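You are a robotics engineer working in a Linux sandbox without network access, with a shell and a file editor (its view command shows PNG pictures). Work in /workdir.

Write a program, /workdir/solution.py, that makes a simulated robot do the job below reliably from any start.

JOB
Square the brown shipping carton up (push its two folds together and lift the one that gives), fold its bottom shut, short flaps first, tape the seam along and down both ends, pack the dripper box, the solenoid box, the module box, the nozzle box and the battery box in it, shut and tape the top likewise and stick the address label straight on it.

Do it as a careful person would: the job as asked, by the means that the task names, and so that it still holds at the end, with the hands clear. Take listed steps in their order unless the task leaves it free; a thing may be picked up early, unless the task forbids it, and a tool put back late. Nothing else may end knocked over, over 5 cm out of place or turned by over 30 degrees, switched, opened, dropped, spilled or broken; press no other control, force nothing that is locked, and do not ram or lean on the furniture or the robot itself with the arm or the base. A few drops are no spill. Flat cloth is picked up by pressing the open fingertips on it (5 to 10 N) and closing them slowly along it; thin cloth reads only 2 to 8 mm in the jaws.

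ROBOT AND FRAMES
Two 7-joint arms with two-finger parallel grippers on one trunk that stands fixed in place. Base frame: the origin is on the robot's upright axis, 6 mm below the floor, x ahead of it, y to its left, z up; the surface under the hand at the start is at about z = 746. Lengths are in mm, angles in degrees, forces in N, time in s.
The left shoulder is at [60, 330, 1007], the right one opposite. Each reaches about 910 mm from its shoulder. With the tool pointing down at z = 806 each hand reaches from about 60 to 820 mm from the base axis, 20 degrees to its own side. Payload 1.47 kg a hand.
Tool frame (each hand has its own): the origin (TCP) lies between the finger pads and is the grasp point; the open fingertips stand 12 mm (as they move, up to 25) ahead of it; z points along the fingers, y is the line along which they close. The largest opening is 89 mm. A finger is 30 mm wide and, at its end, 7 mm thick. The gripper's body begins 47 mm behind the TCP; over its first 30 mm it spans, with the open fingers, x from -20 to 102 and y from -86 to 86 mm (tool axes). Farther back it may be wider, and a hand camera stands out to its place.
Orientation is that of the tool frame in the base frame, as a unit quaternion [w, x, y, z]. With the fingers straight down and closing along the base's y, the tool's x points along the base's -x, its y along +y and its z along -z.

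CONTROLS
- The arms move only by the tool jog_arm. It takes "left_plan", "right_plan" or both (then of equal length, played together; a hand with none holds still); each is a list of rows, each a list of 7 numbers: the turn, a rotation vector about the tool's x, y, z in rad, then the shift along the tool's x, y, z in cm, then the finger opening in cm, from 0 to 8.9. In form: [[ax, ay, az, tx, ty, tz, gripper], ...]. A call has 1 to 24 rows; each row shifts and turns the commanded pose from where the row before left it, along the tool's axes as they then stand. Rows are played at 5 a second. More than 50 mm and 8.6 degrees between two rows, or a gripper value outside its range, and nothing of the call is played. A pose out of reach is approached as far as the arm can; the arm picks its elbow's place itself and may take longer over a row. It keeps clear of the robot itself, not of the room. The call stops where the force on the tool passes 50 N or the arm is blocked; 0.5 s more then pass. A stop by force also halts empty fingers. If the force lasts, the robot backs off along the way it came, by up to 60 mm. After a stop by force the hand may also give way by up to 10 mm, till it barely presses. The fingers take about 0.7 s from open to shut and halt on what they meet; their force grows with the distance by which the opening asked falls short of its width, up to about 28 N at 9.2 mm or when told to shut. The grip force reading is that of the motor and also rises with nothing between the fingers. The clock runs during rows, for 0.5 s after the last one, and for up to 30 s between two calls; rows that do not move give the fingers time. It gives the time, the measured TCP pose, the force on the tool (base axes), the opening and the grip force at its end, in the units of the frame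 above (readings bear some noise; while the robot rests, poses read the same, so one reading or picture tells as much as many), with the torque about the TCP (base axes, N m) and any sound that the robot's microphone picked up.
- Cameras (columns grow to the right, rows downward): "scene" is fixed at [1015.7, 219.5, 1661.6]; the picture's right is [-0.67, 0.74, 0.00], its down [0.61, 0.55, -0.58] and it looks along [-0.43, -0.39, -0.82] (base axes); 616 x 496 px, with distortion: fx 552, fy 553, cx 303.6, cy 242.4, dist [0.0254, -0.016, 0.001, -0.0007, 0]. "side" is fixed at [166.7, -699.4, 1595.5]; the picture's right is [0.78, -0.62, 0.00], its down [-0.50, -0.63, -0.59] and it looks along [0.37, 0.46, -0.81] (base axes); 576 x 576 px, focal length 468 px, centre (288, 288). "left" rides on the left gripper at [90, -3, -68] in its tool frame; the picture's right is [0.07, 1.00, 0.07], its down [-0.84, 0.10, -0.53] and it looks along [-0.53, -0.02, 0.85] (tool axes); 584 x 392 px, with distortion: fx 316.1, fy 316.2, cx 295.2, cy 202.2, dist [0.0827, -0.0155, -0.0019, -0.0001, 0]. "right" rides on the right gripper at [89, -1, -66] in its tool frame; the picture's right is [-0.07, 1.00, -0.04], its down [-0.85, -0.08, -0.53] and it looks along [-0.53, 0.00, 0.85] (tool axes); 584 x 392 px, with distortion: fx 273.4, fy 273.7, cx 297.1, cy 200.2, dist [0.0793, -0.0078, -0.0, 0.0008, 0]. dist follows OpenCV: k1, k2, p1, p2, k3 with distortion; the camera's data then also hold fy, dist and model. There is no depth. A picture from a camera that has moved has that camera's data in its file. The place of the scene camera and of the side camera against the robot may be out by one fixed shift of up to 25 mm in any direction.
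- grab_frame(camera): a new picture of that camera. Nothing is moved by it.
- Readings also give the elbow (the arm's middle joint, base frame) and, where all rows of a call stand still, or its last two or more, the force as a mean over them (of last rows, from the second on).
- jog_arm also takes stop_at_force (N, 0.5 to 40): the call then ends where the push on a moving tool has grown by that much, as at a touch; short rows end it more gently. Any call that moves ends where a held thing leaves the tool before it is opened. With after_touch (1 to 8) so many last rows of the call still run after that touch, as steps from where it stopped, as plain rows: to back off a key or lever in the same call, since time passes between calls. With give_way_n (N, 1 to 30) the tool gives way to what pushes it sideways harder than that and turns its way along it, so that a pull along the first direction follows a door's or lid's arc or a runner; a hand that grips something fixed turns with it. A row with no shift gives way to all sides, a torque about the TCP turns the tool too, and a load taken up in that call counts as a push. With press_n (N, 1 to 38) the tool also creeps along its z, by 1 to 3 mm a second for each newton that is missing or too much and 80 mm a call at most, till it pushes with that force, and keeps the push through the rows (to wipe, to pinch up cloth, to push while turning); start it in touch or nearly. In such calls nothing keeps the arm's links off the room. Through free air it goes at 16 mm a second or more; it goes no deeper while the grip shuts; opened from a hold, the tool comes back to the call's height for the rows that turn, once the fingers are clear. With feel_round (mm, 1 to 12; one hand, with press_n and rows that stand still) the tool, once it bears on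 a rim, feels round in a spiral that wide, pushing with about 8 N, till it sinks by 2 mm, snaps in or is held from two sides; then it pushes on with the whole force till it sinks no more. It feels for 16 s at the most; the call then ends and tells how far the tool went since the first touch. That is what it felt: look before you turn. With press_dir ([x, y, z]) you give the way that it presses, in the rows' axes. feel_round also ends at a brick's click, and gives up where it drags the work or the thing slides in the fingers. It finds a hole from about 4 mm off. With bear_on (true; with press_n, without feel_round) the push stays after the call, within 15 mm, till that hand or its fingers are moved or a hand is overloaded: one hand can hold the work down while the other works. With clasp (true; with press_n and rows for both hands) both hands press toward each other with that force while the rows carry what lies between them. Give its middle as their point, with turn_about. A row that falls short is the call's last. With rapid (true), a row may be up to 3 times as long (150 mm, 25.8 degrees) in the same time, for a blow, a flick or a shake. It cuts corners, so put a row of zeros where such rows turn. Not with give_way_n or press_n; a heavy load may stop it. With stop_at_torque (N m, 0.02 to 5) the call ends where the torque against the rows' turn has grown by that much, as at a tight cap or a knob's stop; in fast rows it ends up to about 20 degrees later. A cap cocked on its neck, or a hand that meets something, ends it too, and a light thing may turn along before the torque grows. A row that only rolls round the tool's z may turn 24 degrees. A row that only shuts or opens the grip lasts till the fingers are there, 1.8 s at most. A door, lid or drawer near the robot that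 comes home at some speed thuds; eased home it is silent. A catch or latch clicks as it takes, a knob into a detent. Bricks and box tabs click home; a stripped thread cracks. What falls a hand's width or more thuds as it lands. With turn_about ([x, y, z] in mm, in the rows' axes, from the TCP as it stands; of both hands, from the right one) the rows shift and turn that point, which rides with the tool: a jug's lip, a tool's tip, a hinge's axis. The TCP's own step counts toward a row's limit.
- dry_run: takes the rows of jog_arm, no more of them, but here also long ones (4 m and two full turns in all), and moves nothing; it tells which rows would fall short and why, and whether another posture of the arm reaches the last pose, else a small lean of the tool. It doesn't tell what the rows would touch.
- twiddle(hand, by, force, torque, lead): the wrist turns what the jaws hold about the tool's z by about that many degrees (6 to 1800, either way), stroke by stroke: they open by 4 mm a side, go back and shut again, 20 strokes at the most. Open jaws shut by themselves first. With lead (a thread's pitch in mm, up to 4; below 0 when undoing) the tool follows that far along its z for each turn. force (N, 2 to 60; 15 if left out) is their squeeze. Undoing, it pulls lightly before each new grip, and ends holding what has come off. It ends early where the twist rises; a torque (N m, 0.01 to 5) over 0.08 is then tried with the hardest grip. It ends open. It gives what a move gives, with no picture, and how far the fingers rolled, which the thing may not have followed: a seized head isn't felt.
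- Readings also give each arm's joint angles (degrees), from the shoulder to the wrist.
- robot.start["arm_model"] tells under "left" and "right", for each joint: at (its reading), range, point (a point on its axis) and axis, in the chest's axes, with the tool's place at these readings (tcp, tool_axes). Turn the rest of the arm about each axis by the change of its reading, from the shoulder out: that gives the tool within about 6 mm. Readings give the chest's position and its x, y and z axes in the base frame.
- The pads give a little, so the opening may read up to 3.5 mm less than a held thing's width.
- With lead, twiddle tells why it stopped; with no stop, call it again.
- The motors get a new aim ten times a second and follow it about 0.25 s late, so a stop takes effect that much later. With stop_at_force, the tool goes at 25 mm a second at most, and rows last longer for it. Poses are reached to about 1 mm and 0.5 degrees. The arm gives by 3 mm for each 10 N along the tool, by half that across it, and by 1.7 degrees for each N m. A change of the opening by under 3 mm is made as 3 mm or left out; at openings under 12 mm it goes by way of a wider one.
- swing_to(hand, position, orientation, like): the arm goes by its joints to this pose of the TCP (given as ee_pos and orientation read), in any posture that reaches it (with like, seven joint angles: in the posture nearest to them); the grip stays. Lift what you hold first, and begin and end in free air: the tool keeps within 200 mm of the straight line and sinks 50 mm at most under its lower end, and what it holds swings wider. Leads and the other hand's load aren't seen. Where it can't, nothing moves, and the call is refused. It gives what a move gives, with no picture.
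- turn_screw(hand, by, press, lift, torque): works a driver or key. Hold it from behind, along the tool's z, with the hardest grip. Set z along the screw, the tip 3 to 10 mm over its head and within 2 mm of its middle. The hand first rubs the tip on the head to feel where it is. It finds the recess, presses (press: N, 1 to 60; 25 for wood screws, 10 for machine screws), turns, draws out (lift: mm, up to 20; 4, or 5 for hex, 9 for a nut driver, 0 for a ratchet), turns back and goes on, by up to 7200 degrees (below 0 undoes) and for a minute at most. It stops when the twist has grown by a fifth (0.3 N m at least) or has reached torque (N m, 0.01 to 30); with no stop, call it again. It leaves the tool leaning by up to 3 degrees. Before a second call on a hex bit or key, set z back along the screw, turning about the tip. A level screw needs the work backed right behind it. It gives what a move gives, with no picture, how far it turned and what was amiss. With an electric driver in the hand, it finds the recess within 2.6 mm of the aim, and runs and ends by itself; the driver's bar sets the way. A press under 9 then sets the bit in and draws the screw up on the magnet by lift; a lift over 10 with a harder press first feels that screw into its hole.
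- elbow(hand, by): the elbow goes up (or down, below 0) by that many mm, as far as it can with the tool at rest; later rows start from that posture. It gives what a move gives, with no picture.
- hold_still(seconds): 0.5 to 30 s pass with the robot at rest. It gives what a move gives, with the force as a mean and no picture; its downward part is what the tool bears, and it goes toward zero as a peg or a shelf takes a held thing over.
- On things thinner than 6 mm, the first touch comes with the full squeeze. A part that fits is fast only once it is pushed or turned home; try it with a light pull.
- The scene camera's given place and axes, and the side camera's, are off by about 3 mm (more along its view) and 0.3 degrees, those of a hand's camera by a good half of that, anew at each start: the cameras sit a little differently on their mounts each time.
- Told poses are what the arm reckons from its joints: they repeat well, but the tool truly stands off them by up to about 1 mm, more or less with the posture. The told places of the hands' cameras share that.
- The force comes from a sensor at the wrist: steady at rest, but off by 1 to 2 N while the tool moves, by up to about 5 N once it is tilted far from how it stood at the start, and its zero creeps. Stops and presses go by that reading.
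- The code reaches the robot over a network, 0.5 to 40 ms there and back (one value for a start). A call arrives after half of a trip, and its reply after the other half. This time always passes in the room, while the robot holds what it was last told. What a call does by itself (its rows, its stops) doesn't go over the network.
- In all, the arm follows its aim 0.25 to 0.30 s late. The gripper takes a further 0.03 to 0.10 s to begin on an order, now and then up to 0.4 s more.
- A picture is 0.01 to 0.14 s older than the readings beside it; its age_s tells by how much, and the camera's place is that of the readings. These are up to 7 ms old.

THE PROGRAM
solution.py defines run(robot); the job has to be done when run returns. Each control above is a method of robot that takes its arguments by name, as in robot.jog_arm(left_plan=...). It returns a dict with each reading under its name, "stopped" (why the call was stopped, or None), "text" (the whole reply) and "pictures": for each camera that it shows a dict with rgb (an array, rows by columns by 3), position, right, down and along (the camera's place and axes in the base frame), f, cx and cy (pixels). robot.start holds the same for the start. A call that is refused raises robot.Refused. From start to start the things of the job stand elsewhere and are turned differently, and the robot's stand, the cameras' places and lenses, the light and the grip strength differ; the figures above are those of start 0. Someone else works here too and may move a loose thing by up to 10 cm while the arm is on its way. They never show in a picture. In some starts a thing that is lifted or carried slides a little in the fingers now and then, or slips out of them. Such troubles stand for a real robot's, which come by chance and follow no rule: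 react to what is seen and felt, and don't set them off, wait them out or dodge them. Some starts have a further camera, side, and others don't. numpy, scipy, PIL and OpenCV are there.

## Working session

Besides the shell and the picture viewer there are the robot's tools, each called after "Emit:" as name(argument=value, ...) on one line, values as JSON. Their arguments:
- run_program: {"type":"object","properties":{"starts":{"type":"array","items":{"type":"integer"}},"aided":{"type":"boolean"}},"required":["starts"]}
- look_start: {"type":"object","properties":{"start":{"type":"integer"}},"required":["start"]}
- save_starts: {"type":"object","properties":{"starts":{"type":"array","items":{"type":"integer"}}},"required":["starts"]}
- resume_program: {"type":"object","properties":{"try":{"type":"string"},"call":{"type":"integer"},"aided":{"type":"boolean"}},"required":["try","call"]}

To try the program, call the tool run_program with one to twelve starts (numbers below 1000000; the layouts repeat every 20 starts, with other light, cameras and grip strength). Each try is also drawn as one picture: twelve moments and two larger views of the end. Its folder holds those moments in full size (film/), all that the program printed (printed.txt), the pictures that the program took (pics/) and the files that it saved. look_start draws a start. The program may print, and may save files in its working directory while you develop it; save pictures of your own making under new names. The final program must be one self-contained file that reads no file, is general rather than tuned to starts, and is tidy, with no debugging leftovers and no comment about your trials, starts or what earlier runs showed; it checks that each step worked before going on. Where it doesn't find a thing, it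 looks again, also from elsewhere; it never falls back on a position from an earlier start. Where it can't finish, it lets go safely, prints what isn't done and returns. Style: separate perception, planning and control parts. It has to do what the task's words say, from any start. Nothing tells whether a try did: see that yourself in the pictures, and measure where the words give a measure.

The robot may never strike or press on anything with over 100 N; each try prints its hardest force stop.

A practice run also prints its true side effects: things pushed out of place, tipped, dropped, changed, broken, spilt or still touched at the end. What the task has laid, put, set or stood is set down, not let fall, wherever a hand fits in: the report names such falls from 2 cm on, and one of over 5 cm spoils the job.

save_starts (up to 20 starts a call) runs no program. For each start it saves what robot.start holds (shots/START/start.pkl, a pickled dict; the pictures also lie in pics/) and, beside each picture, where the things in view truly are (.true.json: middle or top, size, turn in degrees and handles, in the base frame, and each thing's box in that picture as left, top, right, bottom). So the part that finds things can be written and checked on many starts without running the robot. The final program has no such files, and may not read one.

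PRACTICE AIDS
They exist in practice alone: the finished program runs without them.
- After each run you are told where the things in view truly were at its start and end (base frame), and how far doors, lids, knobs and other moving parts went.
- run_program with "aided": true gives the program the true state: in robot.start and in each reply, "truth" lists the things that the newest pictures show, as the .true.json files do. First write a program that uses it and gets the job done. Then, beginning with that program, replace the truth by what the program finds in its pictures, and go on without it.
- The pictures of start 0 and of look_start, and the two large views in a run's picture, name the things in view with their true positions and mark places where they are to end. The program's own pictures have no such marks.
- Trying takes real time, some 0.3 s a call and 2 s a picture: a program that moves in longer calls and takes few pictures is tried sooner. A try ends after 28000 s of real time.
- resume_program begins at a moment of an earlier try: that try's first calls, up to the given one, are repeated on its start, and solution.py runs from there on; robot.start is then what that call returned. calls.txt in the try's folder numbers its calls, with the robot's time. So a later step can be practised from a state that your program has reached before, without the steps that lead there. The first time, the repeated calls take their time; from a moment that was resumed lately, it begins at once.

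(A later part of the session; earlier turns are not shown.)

Emit:
run_program(starts=[521,529,530,531,532,533])

```text
start 521: the program ran to its end; ended at 981 s after 594 calls; force stops 0; side effects: none; picture: runs/112_start521/film.png
truly, at the start (base frame, mm): brown shipping carton middle [401.0, -197.0, 737.0], turned -103.0 degrees; dripper box middle [300.0, -6.0, 754.0], turned 99.0 degrees; brown shipping carton inside top [363.0, -188.0, 829.0], turned -103.0 degrees; solenoid box middle [373.0, -3.0, 756.0], turned 80.0 degrees; module box middle [399.0, 205.0, 751.0], turned 153.0 degrees; nozzle box middle [310.0, 227.0, 749.0], turned -1.0 degrees; battery box middle [580.0, -64.0, 746.0], turned 138.0 degrees; address label middle [575.0, 93.0, 810.0], turned -90.0 degrees; label feeder middle [601.0, 94.0, 773.0], turned -90.0 degrees; brown shipping carton left top flap middle [491.0, -197.0, 744.0], turned to 0.0 degrees (shut 90.0, open 0.0); brown shipping carton left wall middle [406.0, -177.0, 744.0], turned to 2.0 degrees (shut 90.0, open 0.0); brown shipping carton front top flap middle [490.0, -217.0, 737.0], turned to 0.0 degrees (shut 90.0, open 0.0); brown shipping carton back top flap middle [450.0, -392.0, 747.0], turned to 0.0 degrees (shut 90.0, open 0.0); brown shipping carton left bottom flap middle [320.0, -157.0, 744.0], turned to 0.0 degrees (shut 90.0, open 0.0); brown shipping carton back wall middle [361.0, -372.0, 747.0], turned to 178.0 degrees (shut 90.0, open 0.0); brown shipping carton front bottom flap middle [312.0, -176.0, 737.0], turned to 0.0 degrees (shut 90.0, open 0.0)
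truly, at the end (base frame, mm): brown shipping carton middle [561.0, -242.0, 782.0], turned -90.0 degrees; dripper box middle [517.0, -181.0, 761.0], turned -93.0 degrees; brown shipping carton inside top [469.0, -242.0, 743.0], turned -90.0 degrees; solenoid box middle [430.0, -182.0, 763.0], turned -89.0 degrees; module box middle [425.0, -301.0, 759.0], turned 90.0 degrees; nozzle box middle [510.0, -260.0, 756.0], turned -91.0 degrees; battery box middle [513.0, -252.0, 780.0], turned 92.0 degrees; address label middle [423.0, -241.0, 830.0], turned -179.0 degrees; brown shipping carton back top flap middle [423.0, -242.0, 828.0], turned to 90.2 degrees (shut 90.0, open 0.0); brown shipping carton left top flap middle [469.0, -176.0, 824.0], turned to 89.9 degrees (shut 90.0, open 0.0); brown shipping carton front top flap middle [515.0, -242.0, 828.0], turned to 90.2 degrees (shut 90.0, open 0.0); brown shipping carton right top flap middle [469.0, -308.0, 824.0], turned to 89.9 degrees (shut 90.0, open 0.0); brown shipping carton left wall middle [469.0, -130.0, 782.0], turned to 90.0 degrees (shut 90.0, open 0.0); brown shipping carton back wall middle [377.0, -242.0, 782.0], turned to 90.0 degrees (shut 90.0, open 0.0); brown shipping carton left bottom flap middle [469.0, -176.0, 741.0], turned to 89.7 degrees (shut 90.0, open 0.0); brown shipping carton back bottom flap middle [423.0, -242.0, 737.0], turned to 90.0 degrees (shut 90.0, open 0.0)
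truly, parts that move: brown shipping carton left top flap turns from 90 (shut) to 0 (open) degrees: 0 at the start, 0 to 97.9 on the way, 89.9 at the end; brown shipping carton left wall turns from 90 (shut) to 0 (open) degrees: 2 at the start, 2 to 135 on the way, 90 at the end; brown shipping carton front top flap turns from 90 (shut) to 0 (open) degrees: 0 at the start, -1.7 to 90.3 on the way, 90.2 at the end; brown shipping carton back top flap turns from 90 (shut) to 0 (open) degrees: 0 at the start, -0.1 to 90.3 on the way, 90.2 at the end; brown shipping carton left bottom flap turns from 90 (shut) to 0 (open) degrees: 0 at the start, 0 to 114.8 on the way, 89.7 at the end; brown shipping carton back wall turns from 90 (shut) to 0 (open) degrees: 178 at the start, 45 to 178 on the way, 90 at the end; brown shipping carton front bottom flap turns from 90 (shut) to 0 (open) degrees: 0 at the start, 0 to 90.3 on the way, 90 at the end; brown shipping carton right top flap turns from 90 (shut) to 0 (open) degrees: -0 at the start, -0.3 to 99.4 on the way, 89.9 at the end
trying again: the dripper has slipped out of the fingers
trying again: the gun has slipped out of the fingers
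the carton is packed, taped and labelled

start 529: the program ran to its end; ended at 949 s after 567 calls; force stops 0; side effects: none; picture: runs/112_start529/film.png
truly, at the start (base frame, mm): brown shipping carton middle [452.0, -217.0, 739.0], turned -102.0 degrees; dripper box middle [412.0, 201.0, 759.0], turned 101.0 degrees; brown shipping carton inside top [413.0, -209.0, 831.0], turned -102.0 degrees; solenoid box middle [573.0, 178.0, 761.0], turned -36.0 degrees; module box middle [389.0, 84.0, 755.0], turned -73.0 degrees; nozzle box middle [364.0, -49.0, 753.0], turned -88.0 degrees; battery box middle [557.0, 83.0, 749.0], turned 38.0 degrees; address label middle [654.0, 23.0, 813.0], turned -94.0 degrees; brown shipping carton left wall middle [456.0, -197.0, 746.0], turned to 2.0 degrees (shut 90.0, open 0.0); brown shipping carton left bottom flap middle [370.0, -179.0, 746.0], turned to 0.0 degrees (shut 90.0, open 0.0); brown shipping carton front bottom flap middle [362.0, -198.0, 739.0], turned to 0.0 degrees (shut 90.0, open 0.0); brown shipping carton left top flap middle [541.0, -216.0, 746.0], turned to 0.0 degrees (shut 90.0, open 0.0); brown shipping carton front top flap middle [541.0, -236.0, 739.0], turned to 0.0 degrees (shut 90.0, open 0.0); brown shipping carton back wall middle [414.0, -393.0, 750.0], turned to 178.0 degrees (shut 90.0, open 0.0); brown shipping carton back bottom flap middle [325.0, -374.0, 750.0], turned to 0.0 degrees (shut 90.0, open 0.0); brown shipping carton right wall middle [410.0, -413.0, 742.0], turned to 2.0 degrees (shut 90.0, open 0.0)
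truly, at the end (base frame, mm): brown shipping carton middle [529.0, -243.0, 785.0], turned -79.0 degrees; dripper box middle [477.0, -184.0, 766.0], turned -79.0 degrees; brown shipping carton inside top [439.0, -260.0, 745.0], turned -79.0 degrees; solenoid box middle [504.0, -280.0, 768.0], turned 98.0 degrees; module box middle [408.0, -327.0, 763.0], turned -84.0 degrees; nozzle box middle [418.0, -236.0, 760.0], turned 101.0 degrees; battery box middle [409.0, -240.0, 788.0], turned 101.0 degrees; address label middle [397.0, -266.0, 833.0], turned -169.0 degrees; brown shipping carton back top flap middle [393.0, -266.0, 831.0], turned to 90.2 degrees (shut 90.0, open 0.0); brown shipping carton left top flap middle [426.0, -194.0, 827.0], turned to 89.9 degrees (shut 90.0, open 0.0); brown shipping carton front top flap middle [484.0, -251.0, 831.0], turned to 90.2 degrees (shut 90.0, open 0.0); brown shipping carton right top flap middle [451.0, -324.0, 827.0], turned to 89.9 degrees (shut 90.0, open 0.0); brown shipping carton back wall middle [348.0, -274.0, 785.0], turned to 89.3 degrees (shut 90.0, open 0.0); brown shipping carton left wall middle [418.0, -149.0, 785.0], turned to 90.7 degrees (shut 90.0, open 0.0); brown shipping carton back bottom flap middle [393.0, -266.0, 739.0], turned to 90.0 degrees (shut 90.0, open 0.0); brown shipping carton left bottom flap middle [426.0, -194.0, 743.0], turned to 89.7 degrees (shut 90.0, open 0.0)
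truly, parts that move: brown shipping carton left wall turns from 90 (shut) to 0 (open) degrees: 2 at the start, 2 to 135 on the way, 90.7 at the end; brown shipping carton left bottom flap turns from 90 (shut) to 0 (open) degrees: 0 at the start, 0 to 115.2 on the way, 89.7 at the end; brown shipping carton front bottom flap turns from 90 (shut) to 0 (open) degrees: 0 at the start, 0 to 90.3 on the way, 90 at the end; brown shipping carton left top flap turns from 90 (shut) to 0 (open) degrees: 0 at the start, 0 to 98.4 on the way, 89.9 at the end; brown shipping carton front top flap turns from 90 (shut) to 0 (open) degrees: 0 at the start, -1.4 to 90.3 on the way, 90.2 at the end; brown shipping carton back wall turns from 90 (shut) to 0 (open) degrees: 178 at the start, 45 to 178 on the way, 89.3 at the end; brown shipping carton back bottom flap turns from 90 (shut) to 0 (open) degrees: 0 at the start, -1.2 to 90.3 on the way, 90 at the end; brown shipping carton right wall turns from 90 (shut) to 0 (open) degrees: 2 at the start, 2 to 135 on the way, 90.7 at the end
trying again: the gun has slipped out of the fingers
the carton is packed, taped and labelled

start 530: the program ran to its end; ended at 992 s after 624 calls; force stops 0; side effects: none; picture: runs/112_start530/film.png
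truly, at the start (base frame, mm): brown shipping carton middle [565.0, -74.0, 747.0], turned -46.0 degrees; dripper box middle [529.0, 202.0, 764.0], turned -148.0 degrees; brown shipping carton inside top [537.0, -102.0, 838.0], turned -46.0 degrees; solenoid box middle [431.0, 136.0, 765.0], turned -68.0 degrees; module box middle [447.0, 363.0, 761.0], turned -95.0 degrees; nozzle box middle [448.0, 236.0, 759.0], turned -56.0 degrees; battery box middle [602.0, 315.0, 755.0], turned 112.0 degrees; address label middle [686.0, 202.0, 820.0], turned -100.0 degrees; brown shipping carton left bottom flap middle [488.0, -120.0, 754.0], turned to 0.0 degrees (shut 90.0, open 0.0); brown shipping carton front bottom flap middle [499.0, -138.0, 747.0], turned to 0.0 degrees (shut 90.0, open 0.0); brown shipping carton left wall middle [551.0, -60.0, 754.0], turned to 2.0 degrees (shut 90.0, open 0.0); label feeder middle [712.0, 197.0, 782.0], turned -100.0 degrees; brown shipping carton left top flap middle [614.0, 1.0, 754.0], turned to 0.0 degrees (shut 90.0, open 0.0); brown shipping carton front top flap middle [631.0, -10.0, 747.0], turned to 0.0 degrees (shut 90.0, open 0.0); brown shipping carton back bottom flap middle [625.0, -267.0, 757.0], turned to 0.0 degrees (shut 90.0, open 0.0); brown shipping carton right bottom flap middle [641.0, -279.0, 750.0], turned to -0.0 degrees (shut 90.0, open 0.0)
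truly, at the end (base frame, mm): brown shipping carton middle [622.0, -113.0, 792.0], turned -84.0 degrees; dripper box middle [578.0, -52.0, 771.0], turned 96.0 degrees; brown shipping carton inside top [531.0, -122.0, 753.0], turned -84.0 degrees; solenoid box middle [500.0, -65.0, 773.0], turned 96.0 degrees; module box middle [584.0, -177.0, 768.0], turned -82.0 degrees; nozzle box middle [524.0, -141.0, 766.0], turned -84.0 degrees; battery box middle [572.0, -63.0, 799.0], turned -84.0 degrees; address label middle [487.0, -123.0, 840.0], turned -175.0 degrees; brown shipping carton left top flap middle [524.0, -56.0, 834.0], turned to 89.9 degrees (shut 90.0, open 0.0); brown shipping carton back top flap middle [485.0, -126.0, 838.0], turned to 90.2 degrees (shut 90.0, open 0.0); brown shipping carton front top flap middle [576.0, -118.0, 838.0], turned to 90.2 degrees (shut 90.0, open 0.0); brown shipping carton right top flap middle [537.0, -188.0, 834.0], turned to 89.9 degrees (shut 90.0, open 0.0); brown shipping carton left wall middle [520.0, -11.0, 792.0], turned to 90.0 degrees (shut 90.0, open 0.0); brown shipping carton back wall middle [439.0, -131.0, 792.0], turned to 90.0 degrees (shut 90.0, open 0.0); brown shipping carton left bottom flap middle [524.0, -56.0, 750.0], turned to 89.7 degrees (shut 90.0, open 0.0); brown shipping carton back bottom flap middle [485.0, -126.0, 747.0], turned to 90.0 degrees (shut 90.0, open 0.0)
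truly, parts that move: brown shipping carton left bottom flap turns from 90 (shut) to 0 (open) degrees: 0 at the start, 0 to 113.1 on the way, 89.7 at the end; brown shipping carton front bottom flap turns from 90 (shut) to 0 (open) degrees: 0 at the start, 0 to 90.3 on the way, 90 at the end; brown shipping carton left wall turns from 90 (shut) to 0 (open) degrees: 2 at the start, 2 to 135 on the way, 90 at the end; brown shipping carton left top flap turns from 90 (shut) to 0 (open) degrees: 0 at the start, 0 to 97.6 on the way, 89.9 at the end; brown shipping carton front top flap turns from 90 (shut) to 0 (open) degrees: 0 at the start, -1.4 to 90.3 on the way, 90.2 at the end; brown shipping carton back bottom flap turns from 90 (shut) to 0 (open) degrees: 0 at the start, -1.3 to 90.3 on the way, 90 at the end; brown shipping carton right bottom flap turns from 90 (shut) to 0 (open) degrees: -0 at the start, -0.6 to 117.4 on the way, 89.7 at the end; brown shipping carton back wall turns from 90 (shut) to 0 (open) degrees: 178 at the start, 45 to 178 on the way, 90 at the end
trying again: the nozzle box is not seen between the fingers
trying again: the gun has slipped out of the fingers
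the carton is packed, taped and labelled

start 531: the program ran to its end; ended at 871 s after 515 calls; force stops 0; side effects: none; picture: runs/112_start531/film.png
truly, at the start (base frame, mm): brown shipping carton middle [616.0, -211.0, 750.0], turned -126.0 degrees; dripper box middle [599.0, 125.0, 768.0], turned 163.0 degrees; brown shipping carton inside top [584.0, -187.0, 842.0], turned -126.0 degrees; solenoid box middle [686.0, 226.0, 770.0], turned -174.0 degrees; module box middle [575.0, 250.0, 765.0], turned -90.0 degrees; nozzle box middle [717.0, -44.0, 763.0], turned 113.0 degrees; battery box middle [548.0, 26.0, 759.0], turned -83.0 degrees; address label middle [762.0, 97.0, 824.0], turned -110.0 degrees; brown shipping carton back bottom flap middle [437.0, -303.0, 761.0], turned to 0.0 degrees (shut 90.0, open 0.0); brown shipping carton right bottom flap middle [428.0, -321.0, 753.0], turned to -0.0 degrees (shut 90.0, open 0.0); brown shipping carton left bottom flap middle [557.0, -143.0, 757.0], turned to 0.0 degrees (shut 90.0, open 0.0); brown shipping carton back wall middle [511.0, -356.0, 761.0], turned to 178.0 degrees (shut 90.0, open 0.0); brown shipping carton front bottom flap middle [542.0, -157.0, 750.0], turned to 0.0 degrees (shut 90.0, open 0.0); brown shipping carton right wall middle [499.0, -373.0, 753.0], turned to 2.0 degrees (shut 90.0, open 0.0); label feeder middle [787.0, 88.0, 786.0], turned -110.0 degrees; brown shipping carton left wall middle [628.0, -194.0, 757.0], turned to 2.0 degrees (shut 90.0, open 0.0)
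truly, at the end (base frame, mm): brown shipping carton middle [620.0, -144.0, 796.0], turned -84.0 degrees; brown shipping carton inside top [529.0, -153.0, 756.0], turned -84.0 degrees; module box middle [512.0, -182.0, 772.0], turned 95.0 degrees; nozzle box middle [511.0, -178.0, 803.0], turned 96.0 degrees; address label middle [484.0, -158.0, 844.0], turned -175.0 degrees; brown shipping carton back top flap middle [483.0, -156.0, 842.0], turned to 90.2 degrees (shut 90.0, open 0.0); brown shipping carton left top flap middle [522.0, -86.0, 838.0], turned to 89.9 degrees (shut 90.0, open 0.0); brown shipping carton front top flap middle [575.0, -148.0, 842.0], turned to 90.2 degrees (shut 90.0, open 0.0); brown shipping carton right top flap middle [536.0, -218.0, 838.0], turned to 89.9 degrees (shut 90.0, open 0.0); brown shipping carton left wall middle [518.0, -41.0, 796.0], turned to 90.3 degrees (shut 90.0, open 0.0); brown shipping carton back wall middle [437.0, -160.0, 796.0], turned to 89.7 degrees (shut 90.0, open 0.0); brown shipping carton left bottom flap middle [522.0, -86.0, 754.0], turned to 89.7 degrees (shut 90.0, open 0.0); brown shipping carton back bottom flap middle [483.0, -156.0, 750.0], turned to 90.0 degrees (shut 90.0, open 0.0); brown shipping carton right wall middle [540.0, -263.0, 796.0], turned to 90.3 degrees (shut 90.0, open 0.0); brown shipping carton front bottom flap middle [575.0, -148.0, 750.0], turned to 90.0 degrees (shut 90.0, open 0.0); brown shipping carton right bottom flap middle [536.0, -218.0, 754.0], turned to 89.7 degrees (shut 90.0, open 0.0)
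truly, parts that move: brown shipping carton back bottom flap turns from 90 (shut) to 0 (open) degrees: 0 at the start, -0.6 to 90.3 on the way, 90 at the end; brown shipping carton right bottom flap turns from 90 (shut) to 0 (open) degrees: -0 at the start, -0.3 to 117.7 on the way, 89.7 at the end; brown shipping carton left bottom flap turns from 90 (shut) to 0 (open) degrees: 0 at the start, 0 to 115.7 on the way, 89.7 at the end; brown shipping carton back wall turns from 90 (shut) to 0 (open) degrees: 178 at the start, 45 to 178 on the way, 89.7 at the end; brown shipping carton front bottom flap turns from 90 (shut) to 0 (open) degrees: 0 at the start, 0 to 90.3 on the way, 90 at the end; brown shipping carton right wall turns from 90 (shut) to 0 (open) degrees: 2 at the start, 2 to 135 on the way, 90.3 at the end; brown shipping carton left wall turns from 90 (shut) to 0 (open) degrees: 2 at the start, 2 to 135 on the way, 90.3 at the end; brown shipping carton right top flap turns from 90 (shut) to 0 (open) degrees: -0 at the start, -0 to 98.3 on the way, 89.9 at the end
the carton is packed, taped and labelled

start 532: the program ran to its end; ended at 1165 s after 714 calls; force stops 0; side effects: none; picture: runs/112_start532/film.png
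truly, at the start (base frame, mm): brown shipping carton middle [445.0, -199.0, 737.0], turned -81.0 degrees; dripper box middle [500.0, 181.0, 755.0], turned 100.0 degrees; brown shipping carton inside top [405.0, -205.0, 828.0], turned -81.0 degrees; solenoid box middle [315.0, 210.0, 757.0], turned -20.0 degrees; module box middle [606.0, 209.0, 752.0], turned 7.0 degrees; nozzle box middle [377.0, -42.0, 750.0], turned 116.0 degrees; battery box middle [399.0, 105.0, 746.0], turned -27.0 degrees; address label middle [610.0, 92.0, 810.0], turned -88.0 degrees; brown shipping carton back wall middle [472.0, -377.0, 747.0], turned to 178.0 degrees (shut 90.0, open 0.0); brown shipping carton back bottom flap middle [381.0, -391.0, 747.0], turned to 0.0 degrees (shut 90.0, open 0.0); brown shipping carton right wall middle [475.0, -397.0, 740.0], turned to 2.0 degrees (shut 90.0, open 0.0); brown shipping carton back top flap middle [562.0, -363.0, 747.0], turned to 0.0 degrees (shut 90.0, open 0.0); brown shipping carton right bottom flap middle [388.0, -410.0, 740.0], turned to -0.0 degrees (shut 90.0, open 0.0); brown shipping carton left wall middle [442.0, -179.0, 744.0], turned to 2.0 degrees (shut 90.0, open 0.0); brown shipping carton right top flap middle [561.0, -384.0, 740.0], turned to -0.0 degrees (shut 90.0, open 0.0); brown shipping carton front bottom flap middle [354.0, -213.0, 737.0], turned to 0.0 degrees (shut 90.0, open 0.0)
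truly, at the end (base frame, mm): brown shipping carton middle [573.0, -175.0, 782.0], turned -76.0 degrees; dripper box middle [546.0, -215.0, 762.0], turned -74.0 degrees; brown shipping carton inside top [484.0, -198.0, 743.0], turned -76.0 degrees; solenoid box middle [528.0, -128.0, 765.0], turned 104.0 degrees; module box middle [445.0, -143.0, 760.0], turned -75.0 degrees; battery box middle [450.0, -147.0, 788.0], turned 105.0 degrees; address label middle [439.0, -211.0, 830.0], turned -165.0 degrees; brown shipping carton left top flap middle [467.0, -134.0, 824.0], turned to 89.9 degrees (shut 90.0, open 0.0); brown shipping carton back top flap middle [439.0, -209.0, 828.0], turned to 90.2 degrees (shut 90.0, open 0.0); brown shipping carton front top flap middle [528.0, -186.0, 828.0], turned to 90.2 degrees (shut 90.0, open 0.0); brown shipping carton right top flap middle [500.0, -262.0, 824.0], turned to 89.9 degrees (shut 90.0, open 0.0); brown shipping carton left wall middle [455.0, -89.0, 782.0], turned to 90.1 degrees (shut 90.0, open 0.0); brown shipping carton back wall middle [395.0, -220.0, 782.0], turned to 89.9 degrees (shut 90.0, open 0.0); brown shipping carton left bottom flap middle [467.0, -134.0, 740.0], turned to 89.7 degrees (shut 90.0, open 0.0); brown shipping carton back bottom flap middle [439.0, -209.0, 737.0], turned to 90.0 degrees (shut 90.0, open 0.0); brown shipping carton right wall middle [511.0, -306.0, 782.0], turned to 90.1 degrees (shut 90.0, open 0.0)
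truly, parts that move: brown shipping carton back wall turns from 90 (shut) to 0 (open) degrees: 178 at the start, 45 to 178 on the way, 89.9 at the end; brown shipping carton back bottom flap turns from 90 (shut) to 0 (open) degrees: 0 at the start, -1 to 90.3 on the way, 90 at the end; brown shipping carton right wall turns from 90 (shut) to 0 (open) degrees: 2 at the start, 2 to 135 on the way, 90.1 at the end; brown shipping carton back top flap turns from 90 (shut) to 0 (open) degrees: 0 at the start, 0 to 90.3 on the way, 90.2 at the end; brown shipping carton right bottom flap turns from 90 (shut) to 0 (open) degrees: -0 at the start, -0 to 116.2 on the way, 89.7 at the end; brown shipping carton left wall turns from 90 (shut) to 0 (open) degrees: 2 at the start, 2 to 135 on the way, 90.1 at the end; brown shipping carton right top flap turns from 90 (shut) to 0 (open) degrees: -0 at the start, -0 to 99.4 on the way, 89.9 at the end; brown shipping carton front bottom flap turns from 90 (shut) to 0 (open) degrees: 0 at the start, 0 to 90.3 on the way, 90 at the end
trying again: the tape gun has slid in the fingers
trying again: the gun has slipped out of the fingers
trying again: the dripper has slipped out of the fingers
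the carton is packed, taped and labelled

start 533: the program ran to its end; ended at 900 s after 539 calls; force stops 0; side effects: none; picture: runs/112_start533/film.png
truly, at the start (base frame, mm): brown shipping carton middle [507.0, -64.0, 751.0], turned -61.0 degrees; dripper box middle [458.0, 293.0, 767.0], turned 1.0 degrees; brown shipping carton inside top [473.0, -83.0, 842.0], turned -61.0 degrees; solenoid box middle [679.0, 89.0, 769.0], turned 4.0 degrees; module box middle [528.0, 153.0, 765.0], turned -96.0 degrees; nozzle box middle [331.0, 362.0, 763.0], turned -140.0 degrees; battery box middle [431.0, 171.0, 759.0], turned 163.0 degrees; address label middle [639.0, 326.0, 824.0], turned -93.0 degrees; brown shipping carton left bottom flap middle [421.0, -89.0, 758.0], turned to 0.0 degrees (shut 90.0, open 0.0); brown shipping carton front bottom flap middle [428.0, -109.0, 751.0], turned to 0.0 degrees (shut 90.0, open 0.0); brown shipping carton left wall middle [498.0, -47.0, 758.0], turned to 2.0 degrees (shut 90.0, open 0.0); brown shipping carton back bottom flap middle [515.0, -266.0, 761.0], turned to 0.0 degrees (shut 90.0, open 0.0); brown shipping carton left top flap middle [574.0, -4.0, 758.0], turned to 0.0 degrees (shut 90.0, open 0.0); brown shipping carton right bottom flap middle [528.0, -282.0, 754.0], turned to -0.0 degrees (shut 90.0, open 0.0); brown shipping carton front top flap middle [587.0, -20.0, 751.0], turned to 0.0 degrees (shut 90.0, open 0.0); brown shipping carton back wall middle [595.0, -221.0, 761.0], turned to 178.0 degrees (shut 90.0, open 0.0)
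truly, at the end (base frame, mm): brown shipping carton middle [572.0, -153.0, 796.0], turned -81.0 degrees; dripper box middle [525.0, -100.0, 775.0], turned -81.0 degrees; brown shipping carton inside top [481.0, -168.0, 757.0], turned -81.0 degrees; solenoid box middle [450.0, -112.0, 777.0], turned -80.0 degrees; module box middle [546.0, -218.0, 772.0], turned -80.0 degrees; nozzle box middle [496.0, -186.0, 770.0], turned -80.0 degrees; battery box middle [521.0, -107.0, 804.0], turned -79.0 degrees; address label middle [441.0, -174.0, 844.0], turned -171.0 degrees; brown shipping carton left top flap middle [472.0, -104.0, 838.0], turned to 89.9 degrees (shut 90.0, open 0.0); brown shipping carton back top flap middle [436.0, -179.0, 842.0], turned to 90.2 degrees (shut 90.0, open 0.0); brown shipping carton front top flap middle [527.0, -160.0, 842.0], turned to 90.2 degrees (shut 90.0, open 0.0); brown shipping carton right top flap middle [491.0, -235.0, 838.0], turned to 89.9 degrees (shut 90.0, open 0.0); brown shipping carton left wall middle [463.0, -59.0, 796.0], turned to 88.7 degrees (shut 90.0, open 0.0); brown shipping carton back wall middle [391.0, -186.0, 796.0], turned to 91.3 degrees (shut 90.0, open 0.0); brown shipping carton left bottom flap middle [472.0, -104.0, 754.0], turned to 89.7 degrees (shut 90.0, open 0.0); brown shipping carton back bottom flap middle [436.0, -179.0, 751.0], turned to 90.0 degrees (shut 90.0, open 0.0)
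truly, parts that move: brown shipping carton left bottom flap turns from 90 (shut) to 0 (open) degrees: 0 at the start, 0 to 114.9 on the way, 89.7 at the end; brown shipping carton front bottom flap turns from 90 (shut) to 0 (open) degrees: 0 at the start, 0 to 90.3 on the way, 90 at the end; brown shipping carton left wall turns from 90 (shut) to 0 (open) degrees: 2 at the start, 2 to 135 on the way, 88.7 at the end; brown shipping carton back bottom flap turns from 90 (shut) to 0 (open) degrees: 0 at the start, -0.9 to 90.3 on the way, 90 at the end; brown shipping carton left top flap turns from 90 (shut) to 0 (open) degrees: 0 at the start, 0 to 98.7 on the way, 89.9 at the end; brown shipping carton right bottom flap turns from 90 (shut) to 0 (open) degrees: -0 at the start, -0.2 to 118.2 on the way, 89.7 at the end; brown shipping carton front top flap turns from 90 (shut) to 0 (open) degrees: 0 at the start, -0.9 to 90.3 on the way, 90.2 at the end; brown shipping carton back wall turns from 90 (shut) to 0 (open) degrees: 178 at the start, 45 to 178 on the way, 91.3 at the end
trying again: the gun has slipped out of the fingers
the carton is packed, taped and labelled
```

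```bash
cd /workdir && python3 ends.py '112_start5*' && cat ends.py
```

```text
"""ends.py GLOB...: crops of the tape-check and label pictures of clean runs"""
from lib import *
import sys,json,glob,os
rows=[]
for d in sorted(x for g in sys.argv[1:] for x in glob.glob('runs/'+g)):
    names=sorted((f[:-5] for f in os.listdir(d+'/pics') if f.endswith('json') and 'true' not in f and not f.startswith('000')),key=lambda s:int(s.split('_')[0]))
    meta={n:json.load(open(f'{d}/pics/{n}.json')) for n in names}
    trip=[]
    for a,b,c in zip(names,names[1:],names[2:]):
        if 'left' in a and 'left' in b and 'right' in c and meta[b]['along'][1]<-.3 and meta[c]['along'][1]>.3 and meta[b]['position'][2]>960: trip.append((a,b,c))
    if len(trip)<2: print(d,'few',trip); continue
    sel=[trip[-2] if int(trip[-1][0].split('_')[0])-int(trip[-2][0].split('_')[0])>200 else trip[-3],trip[-1]]
    o=[]
    def boxes(n):
        h=cv2.cvtColor(np.array(Image.open(f'{d}/pics/{n}.png').convert('RGB'))[110:290,200:393],cv2.COLOR_RGB2HSV)
        return ((h[...,0]>50)&(h[...,0]<120)&(h[...,1]>110)&(h[...,2]>45)).sum()>200
    inside=next(n for n in names[:names.index(sel[1][0])][::-1] if boxes(n))
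    for n in [*sel[0],inside,*sel[1],names[-1]]:
        im=np.array(Image.open(f'{d}/pics/{n}.png').convert('RGB')); im=im[120:290,205:387] if n==inside else im[10:290,150:450]
        im=cv2.resize(im,(225,210),interpolation=cv2.INTER_AREA).astype(float); im=(255*(im/max(im.max(),1))**.8).astype(np.uint8)
        cv2.putText(im,d[14:]+' '+n,(2,12),0,.4,(255,255,255)); o.append(im)
    rows.append(np.hstack(o))
Image.fromarray(np.vstack(rows)).save('v/a.png')
```

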